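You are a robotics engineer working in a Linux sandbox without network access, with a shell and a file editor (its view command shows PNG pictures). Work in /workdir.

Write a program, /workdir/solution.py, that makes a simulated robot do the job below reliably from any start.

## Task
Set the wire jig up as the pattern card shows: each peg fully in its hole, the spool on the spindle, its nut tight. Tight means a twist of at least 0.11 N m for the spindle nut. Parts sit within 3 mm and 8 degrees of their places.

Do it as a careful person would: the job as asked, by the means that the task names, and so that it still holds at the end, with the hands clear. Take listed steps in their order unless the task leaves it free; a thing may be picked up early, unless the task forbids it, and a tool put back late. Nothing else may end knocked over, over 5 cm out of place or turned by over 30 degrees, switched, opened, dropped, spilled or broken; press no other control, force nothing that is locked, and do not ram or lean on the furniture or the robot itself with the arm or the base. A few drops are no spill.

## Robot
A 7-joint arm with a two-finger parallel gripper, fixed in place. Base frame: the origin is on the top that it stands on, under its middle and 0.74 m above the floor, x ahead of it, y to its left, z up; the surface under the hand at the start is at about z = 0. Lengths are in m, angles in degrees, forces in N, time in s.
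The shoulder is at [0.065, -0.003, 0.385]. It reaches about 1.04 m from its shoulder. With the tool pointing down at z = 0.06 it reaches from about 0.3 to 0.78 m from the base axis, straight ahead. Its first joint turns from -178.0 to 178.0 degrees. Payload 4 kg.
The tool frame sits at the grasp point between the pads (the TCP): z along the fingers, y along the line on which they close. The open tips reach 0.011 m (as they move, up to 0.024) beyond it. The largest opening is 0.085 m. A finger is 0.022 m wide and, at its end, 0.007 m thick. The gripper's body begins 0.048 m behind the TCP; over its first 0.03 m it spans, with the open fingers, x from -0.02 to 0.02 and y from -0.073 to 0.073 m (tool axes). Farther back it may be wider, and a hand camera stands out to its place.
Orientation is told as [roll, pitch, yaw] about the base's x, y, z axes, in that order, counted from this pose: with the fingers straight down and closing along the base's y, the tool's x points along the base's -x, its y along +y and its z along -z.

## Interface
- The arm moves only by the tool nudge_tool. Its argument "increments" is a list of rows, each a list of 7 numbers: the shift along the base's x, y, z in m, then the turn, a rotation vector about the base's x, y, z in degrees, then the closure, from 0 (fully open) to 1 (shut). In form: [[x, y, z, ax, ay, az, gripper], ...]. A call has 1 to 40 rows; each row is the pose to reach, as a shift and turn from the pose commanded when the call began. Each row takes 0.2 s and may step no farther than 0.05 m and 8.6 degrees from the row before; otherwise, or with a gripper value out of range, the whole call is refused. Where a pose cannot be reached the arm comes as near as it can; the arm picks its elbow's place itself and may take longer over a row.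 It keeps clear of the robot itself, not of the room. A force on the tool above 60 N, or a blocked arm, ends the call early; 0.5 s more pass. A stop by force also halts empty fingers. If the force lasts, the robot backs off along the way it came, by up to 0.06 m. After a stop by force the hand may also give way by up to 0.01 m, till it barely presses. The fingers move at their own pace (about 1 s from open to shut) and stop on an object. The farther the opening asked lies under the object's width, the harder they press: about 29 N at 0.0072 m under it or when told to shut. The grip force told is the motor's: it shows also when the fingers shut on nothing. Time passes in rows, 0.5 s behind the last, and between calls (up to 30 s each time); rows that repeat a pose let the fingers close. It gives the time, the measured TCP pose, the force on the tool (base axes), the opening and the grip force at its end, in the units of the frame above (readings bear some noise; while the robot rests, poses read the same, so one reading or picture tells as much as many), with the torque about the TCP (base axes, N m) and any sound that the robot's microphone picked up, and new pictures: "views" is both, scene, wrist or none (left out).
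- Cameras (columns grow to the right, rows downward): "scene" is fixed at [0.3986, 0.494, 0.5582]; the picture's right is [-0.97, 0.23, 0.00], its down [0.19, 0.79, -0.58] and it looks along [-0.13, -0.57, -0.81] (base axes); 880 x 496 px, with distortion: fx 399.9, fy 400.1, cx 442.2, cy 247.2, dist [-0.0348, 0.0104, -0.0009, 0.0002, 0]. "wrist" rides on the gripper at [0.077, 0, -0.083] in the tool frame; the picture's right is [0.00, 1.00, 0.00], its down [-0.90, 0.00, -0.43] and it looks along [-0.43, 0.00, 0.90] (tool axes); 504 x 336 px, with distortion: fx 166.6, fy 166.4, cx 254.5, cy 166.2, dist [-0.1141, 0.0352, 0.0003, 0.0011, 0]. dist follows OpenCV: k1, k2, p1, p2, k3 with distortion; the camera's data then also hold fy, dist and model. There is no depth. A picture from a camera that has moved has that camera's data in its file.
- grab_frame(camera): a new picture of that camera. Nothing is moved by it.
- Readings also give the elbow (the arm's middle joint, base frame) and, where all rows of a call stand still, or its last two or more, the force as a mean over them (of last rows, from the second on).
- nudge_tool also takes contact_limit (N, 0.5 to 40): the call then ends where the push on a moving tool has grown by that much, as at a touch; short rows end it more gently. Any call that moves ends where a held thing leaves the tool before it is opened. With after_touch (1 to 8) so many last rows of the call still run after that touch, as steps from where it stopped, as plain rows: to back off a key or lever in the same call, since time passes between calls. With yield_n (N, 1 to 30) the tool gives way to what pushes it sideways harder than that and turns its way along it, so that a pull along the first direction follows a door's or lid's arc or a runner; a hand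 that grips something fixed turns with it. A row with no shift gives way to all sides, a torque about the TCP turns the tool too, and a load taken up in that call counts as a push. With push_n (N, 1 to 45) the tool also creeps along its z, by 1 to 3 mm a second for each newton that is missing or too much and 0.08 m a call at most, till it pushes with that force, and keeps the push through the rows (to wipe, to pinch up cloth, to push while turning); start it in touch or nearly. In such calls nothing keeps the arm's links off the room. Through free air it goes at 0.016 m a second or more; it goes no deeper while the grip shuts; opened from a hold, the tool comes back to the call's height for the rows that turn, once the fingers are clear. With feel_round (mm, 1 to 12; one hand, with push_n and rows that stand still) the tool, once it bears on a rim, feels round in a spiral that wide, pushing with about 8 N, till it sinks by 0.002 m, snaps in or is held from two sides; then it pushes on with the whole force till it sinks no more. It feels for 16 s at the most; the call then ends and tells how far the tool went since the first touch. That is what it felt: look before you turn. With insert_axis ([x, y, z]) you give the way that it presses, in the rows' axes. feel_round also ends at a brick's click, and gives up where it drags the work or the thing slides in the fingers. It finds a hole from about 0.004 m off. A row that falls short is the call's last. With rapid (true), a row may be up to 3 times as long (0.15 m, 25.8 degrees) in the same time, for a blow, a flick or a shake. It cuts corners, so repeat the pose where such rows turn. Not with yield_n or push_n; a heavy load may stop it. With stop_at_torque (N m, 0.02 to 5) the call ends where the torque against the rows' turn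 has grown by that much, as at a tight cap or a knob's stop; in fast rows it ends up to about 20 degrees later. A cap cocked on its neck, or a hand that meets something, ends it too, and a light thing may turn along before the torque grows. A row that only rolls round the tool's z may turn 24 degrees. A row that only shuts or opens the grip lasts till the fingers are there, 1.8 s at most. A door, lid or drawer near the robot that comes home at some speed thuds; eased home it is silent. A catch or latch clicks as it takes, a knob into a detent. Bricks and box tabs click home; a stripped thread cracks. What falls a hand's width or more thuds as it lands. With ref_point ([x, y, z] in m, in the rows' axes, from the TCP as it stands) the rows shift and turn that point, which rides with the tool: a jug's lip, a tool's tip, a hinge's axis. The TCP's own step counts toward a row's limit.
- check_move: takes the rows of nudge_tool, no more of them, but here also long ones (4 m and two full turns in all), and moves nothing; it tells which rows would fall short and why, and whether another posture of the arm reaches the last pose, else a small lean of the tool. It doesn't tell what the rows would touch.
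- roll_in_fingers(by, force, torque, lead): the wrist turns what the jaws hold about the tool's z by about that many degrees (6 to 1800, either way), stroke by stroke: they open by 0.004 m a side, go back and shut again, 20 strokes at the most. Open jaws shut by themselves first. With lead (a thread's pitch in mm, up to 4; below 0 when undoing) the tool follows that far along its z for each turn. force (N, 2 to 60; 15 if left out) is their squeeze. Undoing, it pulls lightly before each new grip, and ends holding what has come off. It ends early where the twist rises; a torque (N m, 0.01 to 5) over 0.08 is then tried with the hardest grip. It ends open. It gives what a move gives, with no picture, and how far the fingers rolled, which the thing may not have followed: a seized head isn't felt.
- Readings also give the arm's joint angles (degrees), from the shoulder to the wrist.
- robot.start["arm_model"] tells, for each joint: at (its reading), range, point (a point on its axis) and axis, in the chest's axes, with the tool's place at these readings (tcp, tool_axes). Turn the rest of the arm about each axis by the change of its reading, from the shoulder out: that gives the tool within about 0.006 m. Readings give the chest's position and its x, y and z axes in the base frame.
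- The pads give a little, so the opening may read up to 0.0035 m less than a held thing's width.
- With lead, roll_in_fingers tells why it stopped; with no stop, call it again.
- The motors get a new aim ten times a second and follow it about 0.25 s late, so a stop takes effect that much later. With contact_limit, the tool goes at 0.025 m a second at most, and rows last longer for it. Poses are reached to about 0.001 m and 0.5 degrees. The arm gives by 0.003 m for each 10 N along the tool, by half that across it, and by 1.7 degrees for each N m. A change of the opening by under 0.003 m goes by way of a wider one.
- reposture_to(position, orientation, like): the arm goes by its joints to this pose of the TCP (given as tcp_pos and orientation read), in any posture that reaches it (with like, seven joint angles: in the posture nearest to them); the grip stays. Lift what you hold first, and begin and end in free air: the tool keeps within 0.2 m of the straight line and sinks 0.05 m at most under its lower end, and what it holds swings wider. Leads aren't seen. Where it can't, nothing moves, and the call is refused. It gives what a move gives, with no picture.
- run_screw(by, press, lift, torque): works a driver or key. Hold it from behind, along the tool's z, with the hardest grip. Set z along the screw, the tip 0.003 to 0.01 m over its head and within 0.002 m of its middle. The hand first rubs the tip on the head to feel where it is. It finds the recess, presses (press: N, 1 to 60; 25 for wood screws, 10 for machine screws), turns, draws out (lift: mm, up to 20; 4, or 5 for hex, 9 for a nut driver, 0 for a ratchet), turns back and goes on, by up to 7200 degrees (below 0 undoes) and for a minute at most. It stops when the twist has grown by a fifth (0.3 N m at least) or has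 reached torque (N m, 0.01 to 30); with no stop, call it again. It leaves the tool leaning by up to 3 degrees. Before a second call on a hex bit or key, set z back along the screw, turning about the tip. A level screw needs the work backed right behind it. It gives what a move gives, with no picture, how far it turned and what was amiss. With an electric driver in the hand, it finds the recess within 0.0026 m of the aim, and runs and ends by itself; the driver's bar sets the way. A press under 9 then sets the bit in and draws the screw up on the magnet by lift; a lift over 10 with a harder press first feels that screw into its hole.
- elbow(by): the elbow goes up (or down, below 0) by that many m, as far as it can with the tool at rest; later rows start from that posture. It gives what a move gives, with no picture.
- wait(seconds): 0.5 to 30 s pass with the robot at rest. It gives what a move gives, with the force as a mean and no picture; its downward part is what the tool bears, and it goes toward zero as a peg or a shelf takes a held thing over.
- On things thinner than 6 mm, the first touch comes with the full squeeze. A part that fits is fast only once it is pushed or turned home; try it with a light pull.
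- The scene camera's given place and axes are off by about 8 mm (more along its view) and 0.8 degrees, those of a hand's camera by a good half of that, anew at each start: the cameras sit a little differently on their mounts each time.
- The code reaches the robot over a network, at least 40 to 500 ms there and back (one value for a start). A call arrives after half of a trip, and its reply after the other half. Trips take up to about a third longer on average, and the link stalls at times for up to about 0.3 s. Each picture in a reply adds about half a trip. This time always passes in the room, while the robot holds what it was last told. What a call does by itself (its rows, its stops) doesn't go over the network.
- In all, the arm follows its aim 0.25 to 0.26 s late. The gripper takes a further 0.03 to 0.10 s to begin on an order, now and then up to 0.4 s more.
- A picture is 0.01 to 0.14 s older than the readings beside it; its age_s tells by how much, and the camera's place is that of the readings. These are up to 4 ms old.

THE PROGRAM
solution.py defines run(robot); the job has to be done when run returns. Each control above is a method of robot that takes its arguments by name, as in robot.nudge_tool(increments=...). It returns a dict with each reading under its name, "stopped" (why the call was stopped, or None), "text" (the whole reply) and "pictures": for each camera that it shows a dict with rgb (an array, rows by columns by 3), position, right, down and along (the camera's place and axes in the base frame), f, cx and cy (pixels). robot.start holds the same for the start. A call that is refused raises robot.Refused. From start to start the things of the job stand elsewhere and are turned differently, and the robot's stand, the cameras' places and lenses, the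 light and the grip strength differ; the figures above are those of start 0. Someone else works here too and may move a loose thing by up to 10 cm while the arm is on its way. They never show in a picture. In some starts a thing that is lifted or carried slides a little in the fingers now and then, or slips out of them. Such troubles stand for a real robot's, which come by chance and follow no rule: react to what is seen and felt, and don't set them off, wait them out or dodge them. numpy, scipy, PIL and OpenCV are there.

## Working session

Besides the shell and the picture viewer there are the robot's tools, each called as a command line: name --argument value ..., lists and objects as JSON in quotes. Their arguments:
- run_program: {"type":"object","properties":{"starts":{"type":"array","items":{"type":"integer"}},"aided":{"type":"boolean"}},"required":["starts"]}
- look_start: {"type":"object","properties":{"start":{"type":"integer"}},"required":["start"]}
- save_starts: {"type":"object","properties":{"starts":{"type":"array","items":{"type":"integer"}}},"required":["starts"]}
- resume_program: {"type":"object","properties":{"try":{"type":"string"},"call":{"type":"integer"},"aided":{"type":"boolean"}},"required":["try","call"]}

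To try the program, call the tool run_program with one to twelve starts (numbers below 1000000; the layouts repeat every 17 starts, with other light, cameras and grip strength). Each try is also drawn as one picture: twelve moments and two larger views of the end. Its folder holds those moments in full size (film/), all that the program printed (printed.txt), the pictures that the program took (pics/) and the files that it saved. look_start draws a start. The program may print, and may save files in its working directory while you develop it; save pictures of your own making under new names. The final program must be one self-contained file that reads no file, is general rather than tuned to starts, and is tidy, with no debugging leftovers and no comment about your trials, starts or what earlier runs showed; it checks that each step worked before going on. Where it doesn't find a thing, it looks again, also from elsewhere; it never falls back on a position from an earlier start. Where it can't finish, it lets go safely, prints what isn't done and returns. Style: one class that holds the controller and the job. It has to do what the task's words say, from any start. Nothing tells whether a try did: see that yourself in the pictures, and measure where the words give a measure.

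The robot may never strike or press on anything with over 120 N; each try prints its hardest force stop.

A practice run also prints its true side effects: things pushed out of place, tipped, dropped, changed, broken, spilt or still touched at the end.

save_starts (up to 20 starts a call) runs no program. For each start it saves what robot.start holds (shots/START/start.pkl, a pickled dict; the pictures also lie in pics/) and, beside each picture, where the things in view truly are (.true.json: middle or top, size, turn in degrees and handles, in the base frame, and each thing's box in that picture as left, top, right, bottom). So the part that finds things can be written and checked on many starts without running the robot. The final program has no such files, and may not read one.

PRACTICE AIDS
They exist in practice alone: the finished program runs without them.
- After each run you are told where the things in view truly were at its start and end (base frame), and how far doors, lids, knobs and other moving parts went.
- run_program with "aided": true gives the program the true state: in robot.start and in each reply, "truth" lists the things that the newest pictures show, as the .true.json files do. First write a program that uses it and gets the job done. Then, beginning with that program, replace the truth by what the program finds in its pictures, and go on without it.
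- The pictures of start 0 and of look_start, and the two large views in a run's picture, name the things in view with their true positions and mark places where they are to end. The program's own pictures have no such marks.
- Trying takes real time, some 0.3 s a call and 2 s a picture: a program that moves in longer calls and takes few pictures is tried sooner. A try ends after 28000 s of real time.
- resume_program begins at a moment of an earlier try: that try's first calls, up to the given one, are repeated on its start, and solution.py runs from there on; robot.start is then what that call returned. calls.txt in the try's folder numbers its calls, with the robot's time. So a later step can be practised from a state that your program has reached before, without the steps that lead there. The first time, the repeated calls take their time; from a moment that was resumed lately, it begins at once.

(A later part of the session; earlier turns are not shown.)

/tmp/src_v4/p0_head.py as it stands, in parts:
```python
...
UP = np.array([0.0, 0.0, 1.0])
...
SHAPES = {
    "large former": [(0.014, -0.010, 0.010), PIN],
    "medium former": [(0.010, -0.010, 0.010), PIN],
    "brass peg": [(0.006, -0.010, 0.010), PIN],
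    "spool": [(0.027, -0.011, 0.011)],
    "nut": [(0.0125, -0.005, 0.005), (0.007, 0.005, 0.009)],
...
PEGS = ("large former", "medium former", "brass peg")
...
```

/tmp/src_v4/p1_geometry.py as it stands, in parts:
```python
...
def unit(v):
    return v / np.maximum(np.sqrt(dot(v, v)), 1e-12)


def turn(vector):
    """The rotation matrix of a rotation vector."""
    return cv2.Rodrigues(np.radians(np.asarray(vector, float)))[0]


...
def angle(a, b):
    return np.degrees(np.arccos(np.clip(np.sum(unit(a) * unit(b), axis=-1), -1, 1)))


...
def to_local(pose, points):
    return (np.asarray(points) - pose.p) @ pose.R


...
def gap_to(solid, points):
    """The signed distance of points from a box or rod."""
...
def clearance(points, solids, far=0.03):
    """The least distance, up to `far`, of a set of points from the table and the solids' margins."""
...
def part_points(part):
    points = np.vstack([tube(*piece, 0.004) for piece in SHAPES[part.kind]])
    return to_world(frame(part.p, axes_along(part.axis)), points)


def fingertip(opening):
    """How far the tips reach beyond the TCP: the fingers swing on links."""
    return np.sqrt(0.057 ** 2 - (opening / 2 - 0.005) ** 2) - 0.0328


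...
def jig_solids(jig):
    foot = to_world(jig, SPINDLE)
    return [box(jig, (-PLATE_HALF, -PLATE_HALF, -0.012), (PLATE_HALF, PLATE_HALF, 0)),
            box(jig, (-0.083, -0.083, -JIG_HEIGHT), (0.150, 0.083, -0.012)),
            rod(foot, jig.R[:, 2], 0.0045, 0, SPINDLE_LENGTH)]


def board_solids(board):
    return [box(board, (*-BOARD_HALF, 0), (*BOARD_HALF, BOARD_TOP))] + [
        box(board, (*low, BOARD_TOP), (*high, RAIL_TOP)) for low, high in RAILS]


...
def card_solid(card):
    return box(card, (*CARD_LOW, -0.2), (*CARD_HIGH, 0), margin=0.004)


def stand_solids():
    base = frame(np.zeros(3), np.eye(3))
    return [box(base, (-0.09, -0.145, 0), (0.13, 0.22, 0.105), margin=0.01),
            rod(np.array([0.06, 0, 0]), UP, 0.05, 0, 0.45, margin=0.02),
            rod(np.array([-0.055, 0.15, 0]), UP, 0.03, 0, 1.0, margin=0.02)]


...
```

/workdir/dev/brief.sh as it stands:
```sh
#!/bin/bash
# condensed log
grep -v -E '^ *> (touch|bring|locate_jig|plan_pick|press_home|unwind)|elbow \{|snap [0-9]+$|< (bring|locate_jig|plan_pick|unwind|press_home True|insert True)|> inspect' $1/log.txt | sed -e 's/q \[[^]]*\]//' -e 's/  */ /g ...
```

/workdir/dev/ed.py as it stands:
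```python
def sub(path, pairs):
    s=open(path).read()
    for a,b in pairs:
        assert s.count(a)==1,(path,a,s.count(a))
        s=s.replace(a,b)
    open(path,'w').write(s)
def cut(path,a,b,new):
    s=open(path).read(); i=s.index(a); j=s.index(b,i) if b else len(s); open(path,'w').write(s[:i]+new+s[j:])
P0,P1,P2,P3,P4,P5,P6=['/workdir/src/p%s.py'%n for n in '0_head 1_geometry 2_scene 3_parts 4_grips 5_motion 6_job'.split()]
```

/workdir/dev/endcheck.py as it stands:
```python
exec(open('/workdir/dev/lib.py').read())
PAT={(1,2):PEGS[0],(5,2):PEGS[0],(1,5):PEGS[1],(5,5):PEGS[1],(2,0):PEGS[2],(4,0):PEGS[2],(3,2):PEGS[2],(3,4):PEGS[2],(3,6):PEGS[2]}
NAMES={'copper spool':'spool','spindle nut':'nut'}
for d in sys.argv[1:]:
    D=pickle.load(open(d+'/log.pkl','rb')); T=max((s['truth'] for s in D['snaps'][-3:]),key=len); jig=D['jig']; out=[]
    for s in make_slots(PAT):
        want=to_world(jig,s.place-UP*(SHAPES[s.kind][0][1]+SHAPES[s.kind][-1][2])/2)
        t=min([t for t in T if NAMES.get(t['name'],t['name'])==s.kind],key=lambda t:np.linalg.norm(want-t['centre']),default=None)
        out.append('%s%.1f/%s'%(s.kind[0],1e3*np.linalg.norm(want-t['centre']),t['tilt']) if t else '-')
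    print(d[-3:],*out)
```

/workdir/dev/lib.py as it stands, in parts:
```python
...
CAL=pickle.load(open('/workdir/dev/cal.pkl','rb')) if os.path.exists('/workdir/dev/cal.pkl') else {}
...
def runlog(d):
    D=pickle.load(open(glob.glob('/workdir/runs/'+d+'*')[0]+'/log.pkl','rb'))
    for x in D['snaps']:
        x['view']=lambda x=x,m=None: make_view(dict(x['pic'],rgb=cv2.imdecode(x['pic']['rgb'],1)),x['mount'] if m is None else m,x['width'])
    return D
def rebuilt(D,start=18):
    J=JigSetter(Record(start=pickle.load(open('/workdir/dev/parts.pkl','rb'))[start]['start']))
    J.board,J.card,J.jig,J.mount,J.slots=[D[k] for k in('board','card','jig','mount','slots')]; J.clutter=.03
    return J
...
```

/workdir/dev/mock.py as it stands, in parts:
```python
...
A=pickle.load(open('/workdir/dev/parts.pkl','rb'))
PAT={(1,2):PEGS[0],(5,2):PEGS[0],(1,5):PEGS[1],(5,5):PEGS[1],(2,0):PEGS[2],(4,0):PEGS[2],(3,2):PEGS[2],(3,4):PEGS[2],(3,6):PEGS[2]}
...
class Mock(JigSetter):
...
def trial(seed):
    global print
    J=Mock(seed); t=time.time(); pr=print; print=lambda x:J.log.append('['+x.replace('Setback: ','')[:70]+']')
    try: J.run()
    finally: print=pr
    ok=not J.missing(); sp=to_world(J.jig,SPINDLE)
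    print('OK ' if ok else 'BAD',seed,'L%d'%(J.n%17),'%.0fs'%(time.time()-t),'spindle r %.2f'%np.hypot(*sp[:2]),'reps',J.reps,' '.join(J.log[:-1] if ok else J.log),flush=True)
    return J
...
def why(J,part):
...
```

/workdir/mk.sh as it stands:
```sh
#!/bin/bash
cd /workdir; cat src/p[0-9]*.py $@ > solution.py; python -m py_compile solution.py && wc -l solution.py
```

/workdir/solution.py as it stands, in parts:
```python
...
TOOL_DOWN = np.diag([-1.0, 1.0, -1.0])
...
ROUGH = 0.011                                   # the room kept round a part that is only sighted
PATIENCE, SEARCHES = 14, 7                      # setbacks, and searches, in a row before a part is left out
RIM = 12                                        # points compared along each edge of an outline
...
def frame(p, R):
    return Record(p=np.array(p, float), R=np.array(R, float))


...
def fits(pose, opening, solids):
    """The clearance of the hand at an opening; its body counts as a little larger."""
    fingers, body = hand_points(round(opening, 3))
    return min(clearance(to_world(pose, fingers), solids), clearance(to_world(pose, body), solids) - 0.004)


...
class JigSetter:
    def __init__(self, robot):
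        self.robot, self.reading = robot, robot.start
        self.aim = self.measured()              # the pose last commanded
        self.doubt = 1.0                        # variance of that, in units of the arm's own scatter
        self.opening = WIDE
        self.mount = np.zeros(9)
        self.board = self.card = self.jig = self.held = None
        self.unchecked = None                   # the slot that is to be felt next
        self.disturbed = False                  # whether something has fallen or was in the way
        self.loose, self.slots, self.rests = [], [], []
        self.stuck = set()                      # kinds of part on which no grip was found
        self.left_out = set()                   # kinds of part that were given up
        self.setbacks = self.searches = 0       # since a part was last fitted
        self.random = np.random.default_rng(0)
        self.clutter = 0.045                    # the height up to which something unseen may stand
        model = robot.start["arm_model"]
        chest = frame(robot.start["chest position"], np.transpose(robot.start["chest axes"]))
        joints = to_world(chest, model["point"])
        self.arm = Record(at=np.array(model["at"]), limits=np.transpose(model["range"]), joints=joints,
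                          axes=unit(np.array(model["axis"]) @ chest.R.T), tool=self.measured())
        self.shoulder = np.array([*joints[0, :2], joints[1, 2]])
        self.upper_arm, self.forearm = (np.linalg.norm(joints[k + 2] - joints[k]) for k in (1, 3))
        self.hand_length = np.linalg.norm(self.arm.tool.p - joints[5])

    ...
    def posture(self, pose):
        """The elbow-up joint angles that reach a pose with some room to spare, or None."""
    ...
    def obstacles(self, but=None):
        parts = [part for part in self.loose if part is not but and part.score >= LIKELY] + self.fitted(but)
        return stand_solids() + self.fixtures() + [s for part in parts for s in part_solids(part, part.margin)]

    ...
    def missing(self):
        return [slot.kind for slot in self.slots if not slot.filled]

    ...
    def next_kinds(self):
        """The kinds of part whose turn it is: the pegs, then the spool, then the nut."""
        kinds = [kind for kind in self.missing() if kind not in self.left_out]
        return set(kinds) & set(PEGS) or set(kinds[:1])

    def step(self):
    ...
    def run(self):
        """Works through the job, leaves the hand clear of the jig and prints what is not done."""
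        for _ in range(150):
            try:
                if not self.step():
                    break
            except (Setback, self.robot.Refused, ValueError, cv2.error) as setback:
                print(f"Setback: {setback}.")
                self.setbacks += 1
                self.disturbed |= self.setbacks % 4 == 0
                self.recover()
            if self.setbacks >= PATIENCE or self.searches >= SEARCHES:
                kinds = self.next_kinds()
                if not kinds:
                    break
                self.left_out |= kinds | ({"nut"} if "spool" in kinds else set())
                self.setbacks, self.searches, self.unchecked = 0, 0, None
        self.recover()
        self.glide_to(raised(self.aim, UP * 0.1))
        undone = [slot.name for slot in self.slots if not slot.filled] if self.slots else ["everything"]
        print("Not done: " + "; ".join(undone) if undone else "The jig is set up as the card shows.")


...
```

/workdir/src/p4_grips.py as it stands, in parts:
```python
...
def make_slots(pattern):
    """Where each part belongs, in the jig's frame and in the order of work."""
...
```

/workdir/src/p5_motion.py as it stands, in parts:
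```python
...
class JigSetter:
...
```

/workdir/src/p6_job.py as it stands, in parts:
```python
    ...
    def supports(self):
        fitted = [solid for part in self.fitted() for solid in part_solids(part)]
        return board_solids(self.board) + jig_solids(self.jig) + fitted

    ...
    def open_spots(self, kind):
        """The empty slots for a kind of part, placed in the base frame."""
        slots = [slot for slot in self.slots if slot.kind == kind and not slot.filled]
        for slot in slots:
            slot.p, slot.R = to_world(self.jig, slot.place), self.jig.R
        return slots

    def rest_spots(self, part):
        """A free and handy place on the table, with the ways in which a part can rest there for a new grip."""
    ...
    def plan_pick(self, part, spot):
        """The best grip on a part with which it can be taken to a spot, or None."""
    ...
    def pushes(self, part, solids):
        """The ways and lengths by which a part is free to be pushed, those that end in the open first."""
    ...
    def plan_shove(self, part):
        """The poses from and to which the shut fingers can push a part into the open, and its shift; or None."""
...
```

```bash
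cd /workdir && cat > dev/t_moved.py <<'E'
"""parts of real layouts moved by 4-10 cm: is there a grip, or shoves that lead to one? usage: seed0 seed1"""
import sys; a0,a1=map(int,sys.argv[1:3]); ONLY=sys.argv[3:]; sys.argv=sys.argv[:1]
exec(open('/workdir/dev/mock.py').read())
KEYS={s%17:s for s in CAL}
def case(seed):
    r=np.random.default_rng(seed); s=KEYS[r.choice(list(KEYS))]; c=CAL[s]
    J=JigSetter(Record(start=A[s]['start'])); J.board,J.card,J.jig,J.slots,J.clutter=c['board'],c['card'],c['jig'],make_slots(PAT),.03
    for _ in range(3000):
        q=A[s]['parts'][r.integers(len(A[s]['parts']))]; a=r.uniform(0,6.3); ax=turn(r.uniform(-180,180)*UP)@q.axis; t=angle(ax,-UP)
        way=1 if t<25 else 2 if t>155 else 0
        p=Record(kind=q.kind,p=q.p+r.uniform(.04,.1)*np.array([np.cos(a),np.sin(a),0]),axis=[unit(ax*[1,1,0]),-UP,UP][way],margin=.0015,score=1)
        if way==1 and q.kind in PEGS and r.random()<.3: way=0; p.axis=np.array([np.cos(a*7),np.sin(a*7),0])
        loc=to_local(J.board,p.p); on=abs(loc[0])<.29 and abs(loc[1])<.095
        p.p[2]=[SHAPES[p.kind][0][0],SHAPES[p.kind][-1][2],-SHAPES[p.kind][0][1]][way]+.012*on
        fixed=[card_solid(J.card)]+stand_solids()+board_solids(J.board)+jig_solids(J.jig)
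        if clearance(part_points(p)+UP*.001,fixed)<0: continue
        hard=gap_to(fixed[0],p.p)<.07 or np.hypot(*p.p[:2])>.78 or np.hypot(*p.p[:2])<.25
        if hard: break
    J.loose=[p]
    for sl in J.slots[:9]: sl.filled=True
    for sl in J.slots:
        if sl.kind==p.kind: sl.filled=False; break
    return J,p,s
def solve(J,p):
    log=[]
    for k in range(5):
        if any(J.plan_pick(p,spot) for spot in J.open_spots(p.kind)+J.rest_spots(p)): return True,log
        J.setbacks+=1; t=time.time(); pl=J.plan_shove(p); log.append('%s(%.0fs)'%(pl and round(1e3*np.linalg.norm(pl[2])),time.time()-t))
        if not pl: return False,log
        p.p=p.p+pl[2]
        while clearance(part_points(p),J.supports())>.0012: p.p=p.p-UP*.001
    return False,log
if a1>a0 or ONLY:
  n=0
  for seed in [int(x) for x in ONLY] or range(a0,a1):
    J,p,s=case(seed); d='%s t%.0f r%.2f card%s'%(p.kind[:3],angle(p.axis,-UP),np.hypot(*p.p[:2]),np.round(to_local(J.card,p.p)*1e3)); ok,log=solve(J,p); n+=1
    if log: print('ok ' if ok else 'BAD',seed,'L%d'%(s%17),d,*log,flush=True)
  print('cases',n)
E
(timeout 570 python dev/t_moved.py 0 70 > /tmp/a0.txt 2>&1 & timeout 570 python dev/t_moved.py 70 140 > /tmp/a1.txt 2>&1; wait); cat /tmp/a0.txt /tmp/a1.txt
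```

```text
BAD 18 L15 med t180 r0.77 card[-161. -110.  -25.] None(4s)
cases 70
BAD 90 L11 med t90 r0.74 card[-185.  -79.  -80.] None(11s)
cases 70
```

```bash
cd /workdir && diff -q solution.py /tmp/final_v1.py; grep -n "def plan_shove" -A24 src/p6_job.py; cat > /tmp/w2.py <<'E'
import sys; sys.argv=['x','0','0']
exec(open('/workdir/dev/t_moved.py').read())
def c192():
    J=rebuilt(runlog('019_start175'))
    for s in J.slots: s.filled=s.kind in PEGS and 'E1' not in s.name
    p=Record(kind='brass peg',p=np.array([.7677,.1915,.006]),axis=unit(np.array([.06,1,0])),margin=.0015,score=1); J.loose=[p]; return J,p,5
for J,p,s in (c192(),case(18),case(90)):
    solids=J.obstacles(but=p); out=unit((p.p-J.shoulder)*[1,1,0]); across=np.cross(out,UP)
    print(p.kind,p.p,'pushes',len(J.pushes(p,solids)))
    for tilt in (0,15,30,45,60):
        row=[]
        for h in range(0,360 if tilt else 1,30):
            n=0
            for yaw in range(0,360,30):
                R=turn(tilt*turn(h*UP)@across)@turn(yaw*UP)@TOOL_DOWN; pose=frame(p.p+UP*.008-R[:,2]*.024,R)
                n+=bool(J.posture(pose)) and fits(pose,0.,solids)>.001
            row.append(n)
        print(' ',tilt,row)
E
python /tmp/w2.py
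```

```text
284:    def plan_shove(self, part):
285-        """The poses from and to which the shut fingers can push a part into the open, and its shift; or None."""
286-        solids, points, tips = self.obstacles(but=part), part_points(part), hand_points(0.0)[0]
287-        nearby = [solid for solid in solids if gap_to(solid, part.p) < 0.06]
288-        floor, top = points[:, 2].min(), points[:, 2].max()
289-        across = np.cross(unit((part.p - self.shoulder) * [1, 1, 0]), UP)
290-        for way, length in self.pushes(part, solids)[:60]:
291-            side = np.cross(UP, way)
292-            for level, tilt, yaw in product((floor + 0.003, top - 0.005), (0, -20, 20, -40, 40), range(0, 360, 90)):
293-                R = turn(tilt * across) @ np.c_[way, side, UP] @ turn(yaw * UP) @ TOOL_DOWN
294-                fingers = tips @ R.T
295-                low = fingers[fingers[:, 2] < fingers[:, 2].min() + top - level]
296-                p = (way * (np.min(points @ way) - np.max(low @ way) - 0.004) + UP * (level - low[:, 2].min())
297-                     + side * (part.p @ side - np.mean(low @ side)))
298-                for start in (frame(p + side * aside, R) for aside in (0, 0.004, -0.004, 0.008, -0.008)):
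299-                    if clearance(fingers + start.p, nearby) > 0.001:
300-                        end = raised(start, way * (length + 0.004))
301-                        path = between(raised(start, UP * 0.07), start, 0.015) + between(start, end, 0.012)
302-                        if all(fits(pose, 0.0, solids) > 0.001 and self.posture(pose) for pose in path):
303-                            return start, end, way * length
304-        return None
305-
306-    # ------------------------------------------------------------ handling
307-
308-    def carried(self):
brass peg [0.768 0.192 0.006] pushes 167
  0 [0]
  15 [np.int64(0), np.int64(0), np.int64(0), 0, 0, 0, 0, 0, 0, 0, np.int64(3), np.int64(0)]
  30 [np.int64(0), np.int64(0), 0, 0, 0, 0, 0, 0, 0, 0, np.int64(6), np.int64(0)]
  45 [np.int64(0), np.int64(0), 0, 0, 0, 0, 0, 0, 0, 0, np.int64(4), np.int64(0)]
  60 [np.int64(0), np.int64(0), 0, 0, 0, 0, 0, 0, 0, 0, np.int64(0), np.int64(0)]
medium former [0.758 0.137 0.01 ] pushes 184
  0 [np.int64(0)]
  15 [np.int64(0), np.int64(0), np.int64(0), np.int64(0), 0, 0, 0, 0, 0, np.int64(0), np.int64(0), np.int64(0)]
  30 [np.int64(0), np.int64(0), 0, 0, 0, 0, 0, 0, 0, 0, np.int64(0), np.int64(0)]
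  45 [np.int64(0), np.int64(0), 0, 0, 0, 0, 0, 0, 0, 0, np.int64(0), np.int64(0)]
  60 [np.int64(0), np.int64(0), 0, 0, 0, 0, 0, 0, 0, 0, np.int64(0), np.int64(0)]
medium former [ 0.742 -0.065  0.01 ] pushes 234
  0 [np.int64(0)]
  15 [np.int64(0), np.int64(0), 0, np.int64(0), 0, 0, 0, 0, 0, np.int64(0), np.int64(0), np.int64(0)]
  30 [np.int64(0), 0, 0, 0, 0, 0, 0, 0, 0, np.int64(1), np.int64(0), np.int64(0)]
  45 [0, 0, 0, 0, 0, 0, 0, 0, 0, 0, np.int64(0), np.int64(0)]
  60 [0, 0, 0, 0, 0, 0, 0, 0, 0, 0, np.int64(0), np.int64(0)]
```

```bash
cd /workdir && cat > /tmp/e3.py <<'E'
exec(open('dev/ed.py').read())
sub(P6,[('''        across = np.cross(unit((part.p - self.shoulder) * [1, 1, 0]), UP)
        for way, length in self.pushes(part, solids)[:60]:
            side = np.cross(UP, way)
            for level, tilt, yaw in product((floor + 0.003, top - 0.005), (0, -20, 20, -40, 40), range(0, 360, 90)):
                R = turn(tilt * across) @ np.c_[way, side, UP] @ turn(yaw * UP) @ TOOL_DOWN
''','''        for leans, (way, length) in product(self.free_leans(part, solids), self.pushes(part, solids)[:60]):
            side = np.cross(UP, way)
            for level, lean, yaw in product((floor + 0.003, top - 0.005), leans, range(0, 360, 90)):
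                R = lean @ np.c_[way, side, UP] @ turn(yaw * UP) @ TOOL_DOWN
'''),
('''    def plan_shove(self, part):
''','''    def free_leans(self, part, solids):
        """The leans at which the shut hand can come down on a part, in groups from upright to steep."""
        def free(lean):
            turns = (lean @ turn(yaw * UP) @ TOOL_DOWN for yaw in range(0, 360, 30))
            poses = (frame(part.p + UP * 0.02 - R[:, 2] * fingertip(0.0), R) for R in turns)
            return any(fits(pose, 0.0, solids) > -0.012 and self.posture(pose) for pose in poses)

        ways = [turn(heading * UP) @ self.board.R[:, 0] for heading in range(0, 360, 20)]
        groups = [[np.eye(3)]] + [[turn(tilt * way) for way in ways] for tilt in (15, 30, 45)]
        return [list(filter(free, group)) for group in groups]

    def plan_shove(self, part):
''')])
E
python /tmp/e3.py; ./mk.sh; cat > /tmp/w3.py <<'E'
exec(open('/tmp/w2.py').read().split("for J,p,s in")[0])
for J,p,s in (c192(),case(18),case(90)):
    print(p.kind,p.p,[len(g) for g in J.free_leans(p,J.obstacles(but=p))],solve(J,p),p.p,flush=True)
E
python /tmp/w3.py
```

```text
1841 solution.py
brass peg [0.768 0.192 0.006] [0, 6, 6, 4] (True, ['30(2s)']) [0.742 0.207 0.006]
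medium former [0.758 0.137 0.01 ] [1, 6, 5, 5] (True, ['20(8s)']) [0.741 0.147 0.01 ]
medium former [ 0.742 -0.065  0.01 ] [0, 2, 2, 2] (False, ['30(8s)', 'None(8s)']) [ 0.75  -0.094  0.01 ]
```

```bash
cd /workdir && cat > /tmp/e4.py <<'E'
exec(open('dev/ed.py').read())
sub(P6,[('''        for leans, (way, length) in product(self.free_leans(part, solids), self.pushes(part, solids)[:60]):
            side = np.cross(UP, way)
            for level, lean, yaw in product((floor + 0.003, top - 0.005), leans, range(0, 360, 90)):
''','''        leans = self.free_leans(part, solids)
        for way, length in self.pushes(part, solids)[:80]:
            side = np.cross(UP, way)
            for level, lean, yaw in product((floor + 0.003, top - 0.005), leans, range(0, 360, 90)):
'''),
('''come down on a part, in groups from upright to steep."""''','''come down on a part, the slightest first."""'''),
('''        groups = [[np.eye(3)]] + [[turn(tilt * way) for way in ways] for tilt in (15, 30, 45)]
        return [list(filter(free, group)) for group in groups]
''','''        return list(filter(free, [np.eye(3)] + [turn(tilt * way) for tilt in (15, 30, 45) for way in ways]))
''')])
E
python /tmp/e4.py; ./mk.sh; sed -i 's/\[len(g) for g in J.free_leans(p,J.obstacles(but=p))\]/len(J.free_leans(p,J.obstacles(but=p)))/' /tmp/w3.py; cat > /tmp/w4.py <<'E'
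import sys; sys.argv=sys.argv[:1]
exec(open('/workdir/dev/mock.py').read())
J=trial(151)
for p in J.truth: why(J,p)
E
(timeout 560 python /tmp/w3.py & timeout 560 python /tmp/w4.py | cut -c1-420; wait)
```

```text
1841 solution.py
brass peg [0.768 0.192 0.006] 16 (True, ['30(6s)']) [0.742 0.207 0.006]
medium former [0.758 0.137 0.01 ] 17 (True, ['60(5s)']) [0.715 0.18  0.01 ]
medium former [ 0.742 -0.065  0.01 ] 6 (False, ['30(7s)', '10(11s)', 'None(11s)']) [ 0.747 -0.103  0.01 ]
BAD 151 L12 193s spindle r 0.68 reps 0 l0>0 b0>0 b4>0 l0>0 b90>90* b90>40 m90>-50 b0>0 m90>90* m90>-55 [no grip was found on the brass peg.] SHOVE0 [no grip was found on the brass peg.] SHOVE0 [no grip was found on the brass peg.] SHOVE0 [no grip was found on the brass peg.] survey SHOVE0 [no grip was found on the brass peg.] SHOVE0 [no grip was found on the brass peg.] SHOVE0 [no grip was found on the brass peg.] SH
part brass peg [0.832 0.091 0.006] [ 0.456 -0.89   0.   ] board [ 0.222 -0.145  0.006] jig [ 0.046  0.162 -0.028] r 0.7774417882907614
 gaps [(array([0.   , 0.   , 0.006]), array([0.29 , 0.095, 0.006]), np.float64(0.0382))]
   brass peg in E1 0 lean/posture/place/room/posture/placing [114, 42, 0, 0, 0, 0]
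   None 90 lean/posture/place/room/posture/placing [1752, 477, 52, 29, 29, 29]
   None 180 lean/posture/place/room/posture/placing [114, 1, 0, 0, 0, 0]
```

```bash
cd /workdir && cat > /tmp/e5.py <<'E'
exec(open('dev/ed.py').read())
sub(P6,[('''        """The kinds of part whose turn it is: the pegs, then the spool, then the nut."""
        kinds = [kind for kind in self.missing() if kind not in self.left_out]
        return set(kinds) & set(PEGS) or set(kinds[:1])
''','''        """The kinds of part whose turn it is: pegs, spool, nut, and then once more those that were put off."""
        for times in (0, 1):
            kinds = [kind for kind in self.missing() if self.put_off.count(kind) == times]
            if kinds:
                return set(kinds) & set(PEGS) or {kinds[0]}
        return set()
'''),
('''                self.left_out |= kinds | ({"nut"} if "spool" in kinds else set())
''','''                self.put_off += [*kinds, "nut"] if "spool" in kinds else kinds
''')])
sub(P5,[('''        self.left_out = set()                   # kinds of part that were given up
''','''        self.put_off = []                       # kinds of part, once for each time that they were left
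''')])
sub(P0,[('in a row before a part is left out','in a row before a part is put off')])
E
python /tmp/e5.py; ./mk.sh; grep -n left_out solution.py dev/*.py; cat > /tmp/w4.py <<'E'
import sys; sys.argv=sys.argv[:1]
exec(open('/workdir/dev/mock.py').read())
J=trial(151); print(J.missing(),J.put_off,J.log[-8:])
E
(timeout 560 python /tmp/w4.py | cut -c1-220 & timeout 560 python dev/mock.py 153 160 | cut -c1-200; wait)
```

```text
1844 solution.py
OK  151 L12 207s spindle r 0.68 reps 0 l0>0 b0>0 b4>0 l0>0 b90>90* b90>40 m90>-50 b0>0 m90>90* m90>-55 [no grip was found on the brass peg.] SHOVE0 [no grip was found on the brass peg.] SHOVE0 [no grip was found on the b
[] ['brass peg'] ['SHOVE0', '[no grip was found on the brass peg.]', 's2>-10', 'n0>20', 'arc55', 'b90>-70*', 'b90>-55', '[The jig is set up as the card shows.]']
OK  153 L11 57s spindle r 0.39 reps 0 b90>90* b90>50 b0>0 b90>-40 b0>-10 b0>0 l0>-10 l0>-10 m0>0 m49>20 s0>20 n0>10 arc90
OK  154 L4 63s spindle r 0.55 reps 1 l39>40 m90>-55 l180>140* l90>55 b90>-45 b0>-10 m90>90* m90>30 b0>-10 b2>10 b0>-20 s0>10 n0>0 arc90
OK  155 L0 66s spindle r 0.53 reps 1 b64>45 b0>0 b0>0 l34>-0 l0>0 b0>-10 b0>0 m0>-10 m180>130* m90>45 LIMIT[ -41.   32.  -16.  138.   97.  -37. -197.] s4>0 n0>0 arc90
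OK  156 L16 53s spindle r 0.69 reps 1 l90>45 l90>50 b90>90* b90>-50 b0>0 m49>-10 b58>40 b0>0 m0>0 b0>0 s0>-20 n0>0 arc90
OK  157 L1 36s spindle r 0.57 reps 1 b90>-50 b0>0 m0>0 l0>10 m0>0 l180>130* l90>45 b0>-10 b58>-40 b0>0 s0>0 LIMIT[ -59.   31.  -19.  136.   96.  -34. -202.] n0>20 arc90
OK  158 L6 51s spindle r 0.40 reps 3 b0>0 l90>-55 [large former in B3: it did not go in.]* l90>45 b0>0 b0>0 l90>45 m90>-90* m90>30 b0>10 m0>0 b0>10 s0>10 n0>20 arc90
OK  159 L14 52s spindle r 0.52 reps 3 l9>0 l90>55 b0>0 m90>-0* m90>50 b0>0 m0>10 b90>90* b90>-55 SWING LIMIT[ 89.  39.   1. 139.  86.  54. 182.] b2>-0 b90>-90* b90>-50 s0>10 n0>10 arc90
```

```bash
cd /workdir && cat > /tmp/w5.py <<'E'
import sys,traceback; a=int(sys.argv[1]); sys.argv=sys.argv[:1]
exec(open('/workdir/dev/mock.py').read())
ik0=Mock.ik
def ik(s,poses,q):
    n=len(s.log); r=ik0(s,poses,q)
    if len(s.log)>n: sys.stdout.write(str((np.round(q),np.round(r),[f.name for f in traceback.extract_stack()][3:]))+'\n')
    return r
Mock.ik=ik
J=trial(a); print(J.arm.limits)
E
(python /tmp/w5.py 157 | cut -c1-300 & python /tmp/w5.py 159 | cut -c1-300; wait)
```

```text
(array([ -52.,   54.,  -10.,  136.,   69.,  -40., -163.]), array([ -59.,   31.,  -19.,  136.,   96.,  -34., -202.]), ['step', 'fit', 'pick', 'pick', 'reach', 'unwind', 'line', 'send', 'nudge', 'ik'])
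OK  157 L1 42s spindle r 0.57 reps 1 b90>-50 b0>0 m0>0 l0>10 m0>0 l180>130* l90>45 b0>-10 b58>-40 b0>0 s0>0 LIMIT[ -59.   31.  -19.  136.   96.  -34. -202.] n0>20 arc90
[[-175. -126. -175.    2. -175. -117. -175.]
 [ 175.  126.  175.  145.  175.  117.  175.]]
(array([ 88.,  63.,   1., 135., 100.,  56., 158.]), array([ 89.,  39.,   1., 139.,  86.,  54., 182.]), ['step', 'check', 'is_seated', 'press_home', 'reach', 'unwind', 'line', 'send', 'nudge', 'ik'])
OK  159 L14 56s spindle r 0.52 reps 3 l9>0 l90>55 b0>0 m90>-0* m90>50 b0>0 m0>10 b90>90* b90>-55 SWING LIMIT[ 89.  39.   1. 139.  86.  54. 182.] b2>-0 b90>-90* b90>-50 s0>10 n0>10 arc90
[[-175. -126. -175.    2. -175. -117. -175.]
 [ 175.  126.  175.  145.  175.  117.  175.]]
```

```bash
cd /workdir; ./mk.sh dev/trace.py
```

```text
1922 solution.py
```

run_program --starts '[192,205,206,209,212,215,217,220]' --aided true

```text
start 192: the program ran to its end; ended at 947 s after 475 calls; force stops 0; side effects: none; picture: runs/021_start192/film.png
truly, at the start (base frame, m): wire jig middle [0.49, 0.156, 0.035], turned -135.0 degrees; large former middle [0.73, 0.428, 0.016], turned -54.0 degrees; large former middle [0.706, 0.341, 0.025], turned 72.0 degrees; medium former middle [0.57, 0.45, 0.016], turned 76.0 degrees; medium former middle [0.414, 0.276, 0.016], turned -40.0 degrees; brass peg middle [0.664, 0.474, 0.016], turned 118.0 degrees; brass peg middle [0.627, 0.212, 0.03], turned -179.0 degrees; brass peg middle [0.788, 0.293, 0.006], turned 45.0 degrees; brass peg middle [0.675, 0.182, 0.016], turned 175.0 degrees; brass peg middle [0.61, 0.432, 0.016], turned 109.0 degrees; copper spool middle [0.349, -0.014, 0.023], turned 179.0 degrees; spindle nut middle [0.33, 0.197,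 0.007], turned 146.0 degrees; jig parts board middle [0.513, 0.18, 0.013], turned -135.0 degrees
truly, at the end (base frame, m): wire jig middle [0.489, 0.156, 0.035], turned -135.0 degrees; large former middle [0.555, 0.194, 0.039], turned -69.0 degrees; large former middle [0.499, 0.137, 0.039], turned 5.0 degrees; medium former middle [0.457, 0.18, 0.039], turned 63.0 degrees; medium former middle [0.513, 0.236, 0.039], turned -56.0 degrees; brass peg middle [0.541, 0.123, 0.039], turned 88.0 degrees; brass peg middle [0.57, 0.151, 0.039], turned 149.0 degrees; brass peg middle [0.47, 0.222, 0.039], turned 42.0 degrees; brass peg middle [0.499, 0.194, 0.039], turned 176.0 degrees; brass peg middle [0.527, 0.166, 0.039], turned 49.0 degrees; copper spool middle [0.446, 0.084, 0.033], turned -107.0 degrees; spindle nut middle [0.446, 0.084, 0.053], turned 105.0 degrees; jig parts board middle [0.513, 0.18, 0.013], turned -135.0 degrees; jig pattern card middle [0.684, -0.036, 0.133], turned -127.0 degrees
The jig is set up as the card shows.

start 205: the program ran to its end; ended at 1063 s after 458 calls; force stops 0; side effects: none; picture: runs/021_start205/film.png
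truly, at the start (base frame, m): wire jig middle [0.482, 0.113, 0.035], turned 49.0 degrees; large former middle [0.557, 0.355, 0.028], turned 68.0 degrees; large former middle [0.547, 0.426, 0.016], turned -170.0 degrees; medium former middle [0.709, 0.407, 0.016], turned -135.0 degrees; medium former middle [0.412, 0.257, 0.016], turned 18.0 degrees; brass peg middle [0.619, 0.423, 0.016], turned 120.0 degrees; brass peg middle [0.484, 0.339, 0.016], turned -124.0 degrees; brass peg middle [0.413, 0.199, 0.028], turned -137.0 degrees; brass peg middle [0.523, 0.291, 0.028], turned -127.0 degrees; brass peg middle [0.66, 0.358, 0.028], turned -138.0 degrees; copper spool middle [0.334, -0.09, 0.023], turned 48.0 degrees; spindle nut middle [0.344, 0.189, 0.007], turned 136.0 degrees; jig pattern card middle [0.66, -0.041, 0.133], turned -130.0 degrees; jig parts board middle [0.478, 0.144, 0.013], turned -135.0 degrees
truly, at the end (base frame, m): wire jig middle [0.482, 0.114, 0.035], turned 49.0 degrees; large former middle [0.471, 0.132, 0.039], turned -20.0 degrees; large former middle [0.418, 0.072, 0.039], turned 159.0 degrees; medium former middle [0.516, 0.092, 0.039], turned -164.0 degrees; medium former middle [0.463, 0.032, 0.039], turned -8.0 degrees; brass peg middle [0.429, 0.143, 0.039], turned 108.0 degrees; brass peg middle [0.445, 0.102, 0.039], turned 135.0 degrees; brass peg middle [0.475, 0.076, 0.039], turned -162.0 degrees; brass peg middle [0.402, 0.113, 0.039], turned -123.0 degrees; brass peg middle [0.505, 0.049, 0.039], turned -164.0 degrees; copper spool middle [0.521, 0.188, 0.033], turned 41.0 degrees; spindle nut middle [0.521, 0.188, 0.053], turned 155.0 degrees; jig parts board middle [0.478, 0.144, 0.013], turned -135.0 degrees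; jig pattern card middle [0.66, -0.041, 0.133], turned -130.0 degrees
The jig is set up as the card shows.

start 206: the program ran to its end; ended at 1053 s after 497 calls; force stops 0; side effects: none; picture: runs/021_start206/film.png
truly, at the start (base frame, m): wire jig middle [0.402, 0.102, 0.035], turned 53.0 degrees; large former middle [0.597, 0.303, 0.026], turned 93.0 degrees; large former middle [0.621, 0.4, 0.016], turned 38.0 degrees; medium former middle [0.484, 0.351, 0.016], turned 44.0 degrees; medium former middle [0.697, 0.274, 0.013], turned 75.0 degrees; brass peg middle [0.663, 0.298, 0.028], turned 135.0 degrees; brass peg middle [0.55, 0.041, 0.006], turned 54.0 degrees; brass peg middle [0.433, -0.057, 0.016], turned 167.0 degrees; brass peg middle [0.723, 0.219, 0.016], turned 30.0 degrees; brass peg middle [0.569, 0.406, 0.016], turned -154.0 degrees; copper spool middle [0.333, -0.09, 0.023], turned -162.0 degrees; spindle nut middle [0.225, -0.021, 0.019], turned -150.0 degrees; jig pattern card middle [0.667, -0.046, 0.133], turned -135.0 degrees; jig parts board middle [0.443, 0.109, 0.013], turned -135.0 degrees
truly, at the end (base frame, m): wire jig middle [0.404, 0.102, 0.035], turned 53.0 degrees; large former middle [0.392, 0.12, 0.039], turned 82.0 degrees; large former middle [0.344, 0.056, 0.039], turned -25.0 degrees; medium former middle [0.392, 0.02, 0.039], turned 7.0 degrees; medium former middle [0.44, 0.084, 0.039], turned -63.0 degrees; brass peg middle [0.348, 0.128, 0.039], turned 127.0 degrees; brass peg middle [0.4, 0.063, 0.039], turned 34.0 degrees; brass peg middle [0.324, 0.095, 0.039], turned -170.0 degrees; brass peg middle [0.432, 0.04, 0.039], turned 23.0 degrees; brass peg middle [0.368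, 0.087, 0.039], turned -176.0 degrees; copper spool middle [0.437, 0.18, 0.033], turned -154.0 degrees; spindle nut middle [0.437, 0.18, 0.053], turned -109.0 degrees; jig parts board middle [0.444, 0.109, 0.013], turned -135.0 degrees; jig pattern card middle [0.667, -0.046, 0.133], turned -135.0 degrees
Setback: no grip was found on the medium former.
The jig is set up as the card shows.

start 209: the program ran to its end; ended at 1086 s after 468 calls; force stops 0; side effects: none; picture: runs/021_start209/film.png
truly, at the start (base frame, m): wire jig middle [0.49, 0.156, 0.035], turned -135.0 degrees; large former middle [0.73, 0.428, 0.016], turned -54.0 degrees; large former middle [0.706, 0.341, 0.025], turned 72.0 degrees; medium former middle [0.57, 0.45, 0.016], turned 76.0 degrees; medium former middle [0.414, 0.276, 0.016], turned -40.0 degrees; brass peg middle [0.664, 0.474, 0.016], turned 118.0 degrees; brass peg middle [0.628, 0.212, 0.03], turned -179.0 degrees; brass peg middle [0.788, 0.293, 0.006], turned 45.0 degrees; brass peg middle [0.675, 0.182, 0.016], turned 175.0 degrees; brass peg middle [0.61, 0.432, 0.016], turned 109.0 degrees; copper spool middle [0.349, -0.014, 0.023], turned 178.0 degrees; spindle nut middle [0.33, 0.197, 0.007], turned 146.0 degrees; jig parts board middle [0.513, 0.18, 0.013], turned -135.0 degrees; jig pattern card middle [0.684, -0.036, 0.133], turned -127.0 degrees
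truly, at the end (base frame, m): wire jig middle [0.49, 0.155, 0.035], turned -135.0 degrees; large former middle [0.557, 0.193, 0.039], turned -69.0 degrees; large former middle [0.5, 0.137, 0.039], turned 33.0 degrees; medium former middle [0.514, 0.236, 0.039], turned 62.0 degrees; medium former middle [0.457, 0.179, 0.039], turned -56.0 degrees; brass peg middle [0.542, 0.122, 0.039], turned 88.0 degrees; brass peg middle [0.57, 0.151, 0.039], turned -134.0 degrees; brass peg middle [0.5, 0.193, 0.039], turned -3.0 degrees; brass peg middle [0.471, 0.221, 0.039], turned -171.0 degrees; brass peg middle [0.528, 0.165, 0.039], turned 48.0 degrees; copper spool middle [0.447, 0.084, 0.033], turned 103.0 degrees; spindle nut middle [0.447, 0.084, 0.053], turned 121.0 degrees; jig parts board middle [0.514, 0.179, 0.013], turned -135.0 degrees; jig pattern card middle [0.684, -0.036, 0.133], turned -127.0 degrees
The jig is set up as the card shows.

start 212: the program ran to its end; ended at 1283 s after 671 calls; force stops 0; side effects: none; picture: runs/021_start212/film.png
truly, at the start (base frame, m): wire jig middle [0.347, -0.017, 0.033], turned -163.0 degrees; large former middle [0.514, 0.014, 0.016], turned -75.0 degrees; large former middle [0.783, -0.206, 0.016], turned -58.0 degrees; medium former middle [0.42, -0.188, 0.028], turned -138.0 degrees; medium former middle [0.689, -0.229, 0.028], turned 109.0 degrees; brass peg middle [0.749, -0.255, 0.016], turned 89.0 degrees; brass peg middle [0.618, -0.25, 0.006], turned 63.0 degrees; brass peg middle [0.69, -0.161, 0.021], turned 148.0 degrees; brass peg middle [0.57, -0.15, 0.03], turned -52.0 degrees; brass peg middle [0.511, -0.246, 0.016], turned -64.0 degrees; copper spool middle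 [0.314, -0.2, 0.023], turned 75.0 degrees; spindle nut middle [0.195, -0.253, 0.012], turned -4.0 degrees
truly, at the end (base frame, m): wire jig middle [0.347, -0.016, 0.033], turned -163.0 degrees; large former middle [0.423, -0.013, 0.036], turned -72.0 degrees; large former middle [0.347, -0.036, 0.038], turned -106.0 degrees; medium former middle [0.328, 0.021, 0.033], turned -77.0 degrees; medium former middle [0.405, 0.044, 0.031], turned 142.0 degrees; brass peg middle [0.373, 0.014, 0.034], turned 121.0 degrees; brass peg middle [0.377, -0.068, 0.041], turned -62.0 degrees; brass peg middle [0.361, 0.051, 0.031], turned 149.0 degrees; brass peg middle [0.415, -0.057, 0.04], turned -52.0 degrees; brass peg middle [0.384, -0.025, 0.037], turned 13.0 degrees; copper spool middle [0.275, -0.059, 0.035], turned -162.0 degrees; spindle nut middle [0.275, -0.057, 0.054], turned -113.0 degrees; jig parts board middle [0.44, -0.137, 0.013], turned -180.0 degrees; jig pattern card middle [0.417, -0.373, 0.133], turned -178.0 degrees
Setback: large former in F3: it did not go in.
Setback: large former in F3: it did not go in.
The jig is set up as the card shows.

start 215: the program ran to its end; ended at 1210 s after 616 calls; force stops 0; side effects: none; picture: runs/021_start215/film.png
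truly, at the start (base frame, m): wire jig middle [0.469, 0.206, 0.035], turned -111.0 degrees; large former middle [0.752, 0.316, 0.016], turned 38.0 degrees; large former middle [0.697, 0.253, 0.028], turned 33.0 degrees; medium former middle [0.772, -0.01, 0.01], turned 40.0 degrees; medium former middle [0.839, 0.198, 0.01], turned 89.0 degrees; brass peg middle [0.627, 0.049, 0.016], turned -93.0 degrees; brass peg middle [0.631, 0.139, 0.021], turned -178.0 degrees; brass peg middle [0.635, 0.315, 0.016], turned 35.0 degrees; brass peg middle [0.658, 0.202, 0.03], turned 136.0 degrees; brass peg middle [0.782, 0.044, 0.006], turned 5.0 degrees; copper spool middle [0.267, 0.088, 0.023], turned -97.0 degrees; spindle nut middle [0.238, 0.2, 0.019], turned -59.0 degrees; jig parts board middle [0.49, 0.164, 0.013], turned -180.0 degrees; jig pattern card middle [0.491, -0.075, 0.133], turned -179.0 degrees
truly, at the end (base frame, m): wire jig middle [0.469, 0.206, 0.035], turned -111.0 degrees; large former middle [0.514, 0.267, 0.039], turned 47.0 degrees; large former middle [0.485, 0.192, 0.039], turned 41.0 degrees; medium former middle [0.429, 0.214, 0.039], turned 27.0 degrees; medium former middle [0.457, 0.289, 0.039], turned -39.0 degrees; brass peg middle [0.499, 0.23, 0.039], turned -85.0 degrees; brass peg middle [0.424, 0.258, 0.039], turned -148.0 degrees; brass peg middle [0.462, 0.244, 0.039], turned 44.0 degrees; brass peg middle [0.544, 0.235, 0.039], turned 150.0 degrees; brass peg middle [0.53, 0.197, 0.039], turned 41.0 degrees; copper spool middle [0.459, 0.122, 0.033], turned -160.0 degrees; spindle nut middle [0.459, 0.123, 0.053], turned -74.0 degrees; jig parts board middle [0.49, 0.164, 0.013], turned 180.0 degrees; jig pattern card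 middle [0.491, -0.075, 0.133], turned -179.0 degrees
Setback: the brass peg left the fingers.
The jig is set up as the card shows.

start 217: the program ran to its end; ended at 1290 s after 544 calls; force stops 0; side effects: none; picture: runs/021_start217/film.png
truly, at the start (base frame, m): wire jig middle [0.419, 0.227, 0.035], turned -135.0 degrees; large former middle [0.617, 0.329, 0.03], turned -109.0 degrees; large former middle [0.534, 0.437, 0.03], turned 166.0 degrees; medium former middle [0.547, 0.388, 0.023], turned 85.0 degrees; medium former middle [0.729, 0.408, 0.016], turned 95.0 degrees; brass peg middle [0.534, 0.513, 0.006], turned 44.0 degrees; brass peg middle [0.351, 0.32, 0.016], turned -36.0 degrees; brass peg middle [0.587, 0.512, 0.028], turned -45.0 degrees; brass peg middle [0.402, 0.378, 0.016], turned 11.0 degrees; brass peg middle [0.703, 0.461, 0.016], turned 3.0 degrees; copper spool middle [0.301, -0.034, 0.02], turned 140.0 degrees; spindle nut middle [0.266, 0.112, 0.019], turned 55.0 degrees; jig parts board middle [0.443, 0.25, 0.013], turned -135.0 degrees; jig pattern card middle [0.638, 0.05, 0.133], turned -146.0 degrees
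truly, at the end (base frame, m): wire jig middle [0.419, 0.226, 0.035], turned -135.0 degrees; large former middle [0.428, 0.207, 0.039], turned 41.0 degrees; large former middle [0.485, 0.264, 0.039], turned 151.0 degrees; medium former middle [0.443, 0.306, 0.039], turned 115.0 degrees; medium former middle [0.386, 0.25, 0.039], turned 95.0 degrees; brass peg middle [0.499, 0.221, 0.039], turned 57.0 degrees; brass peg middle [0.4, 0.292, 0.039], turned -36.0 degrees; brass peg middle [0.456, 0.235, 0.039], turned -59.0 degrees; brass peg middle [0.471, 0.193, 0.039], turned -3.0 degrees; brass peg middle [0.429, 0.264, 0.039], turned 0.0 degrees; copper spool middle [0.376, 0.154, 0.033], turned 154.0 degrees; spindle nut middle [0.375, 0.154, 0.053], turned 60.0 degrees; jig parts board middle [0.443, 0.25, 0.013], turned -135.0 degrees; jig pattern card middle [0.638, 0.05, 0.133], turned -146.0 degrees
The jig is set up as the card shows.

start 220: the program ran to its end; ended at 1285 s after 523 calls; force stops 0; side effects: none; picture: runs/021_start220/film.png
truly, at the start (base frame, m): wire jig middle [0.644, 0.236, 0.035], turned 0.0 degrees; large former middle [0.438, 0.101, 0.014], turned -180.0 degrees; large former middle [0.338, 0.324, 0.028], turned 0.0 degrees; medium former middle [0.5, 0.086, 0.016], turned 154.0 degrees; medium former middle [0.294, 0.166, 0.016], turned -150.0 degrees; brass peg middle [0.295, 0.239, 0.006], turned -88.0 degrees; brass peg middle [0.303, 0.352, 0.016], turned -27.0 degrees; brass peg middle [0.404, 0.259, 0.028], turned -71.0 degrees; brass peg middle [0.256, 0.241, 0.016], turned 152.0 degrees; brass peg middle [0.586, 0.099, 0.016], turned -99.0 degrees; copper spool middle [0.874, 0.342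, 0.02], turned 97.0 degrees; spindle nut middle [0.77, 0.086, 0.007], turned 42.0 degrees; jig pattern card middle [0.578, 0.483, 0.133], turned 8.0 degrees
truly, at the end (base frame, m): wire jig middle [0.644, 0.236, 0.035], turned 0.0 degrees; large former middle [0.571, 0.256, 0.039], turned 146.0 degrees; large former middle [0.65, 0.256, 0.039], turned -44.0 degrees; medium former middle [0.65, 0.196, 0.039], turned 169.0 degrees; medium former middle [0.57, 0.196, 0.039], turned -95.0 degrees; brass peg middle [0.61, 0.176, 0.039], turned -116.0 degrees; brass peg middle [0.591, 0.296, 0.039], turned -58.0 degrees; brass peg middle [0.631, 0.296, 0.039], turned -87.0 degrees; brass peg middle [0.61, 0.216, 0.039], turned 119.0 degrees; brass peg middle [0.61, 0.256, 0.039], turned -82.0 degrees; copper spool middle [0.725, 0.256, 0.033], turned 82.0 degrees; spindle nut middle [0.725, 0.256, 0.053], turned 66.0 degrees; jig parts board middle [0.61, 0.236, 0.013], turned 0.0 degrees; jig pattern card middle [0.578, 0.483, 0.133], turned 8.0 degrees
Setback: the fingers met something beside the large former.
The jig is set up as the card shows.
```

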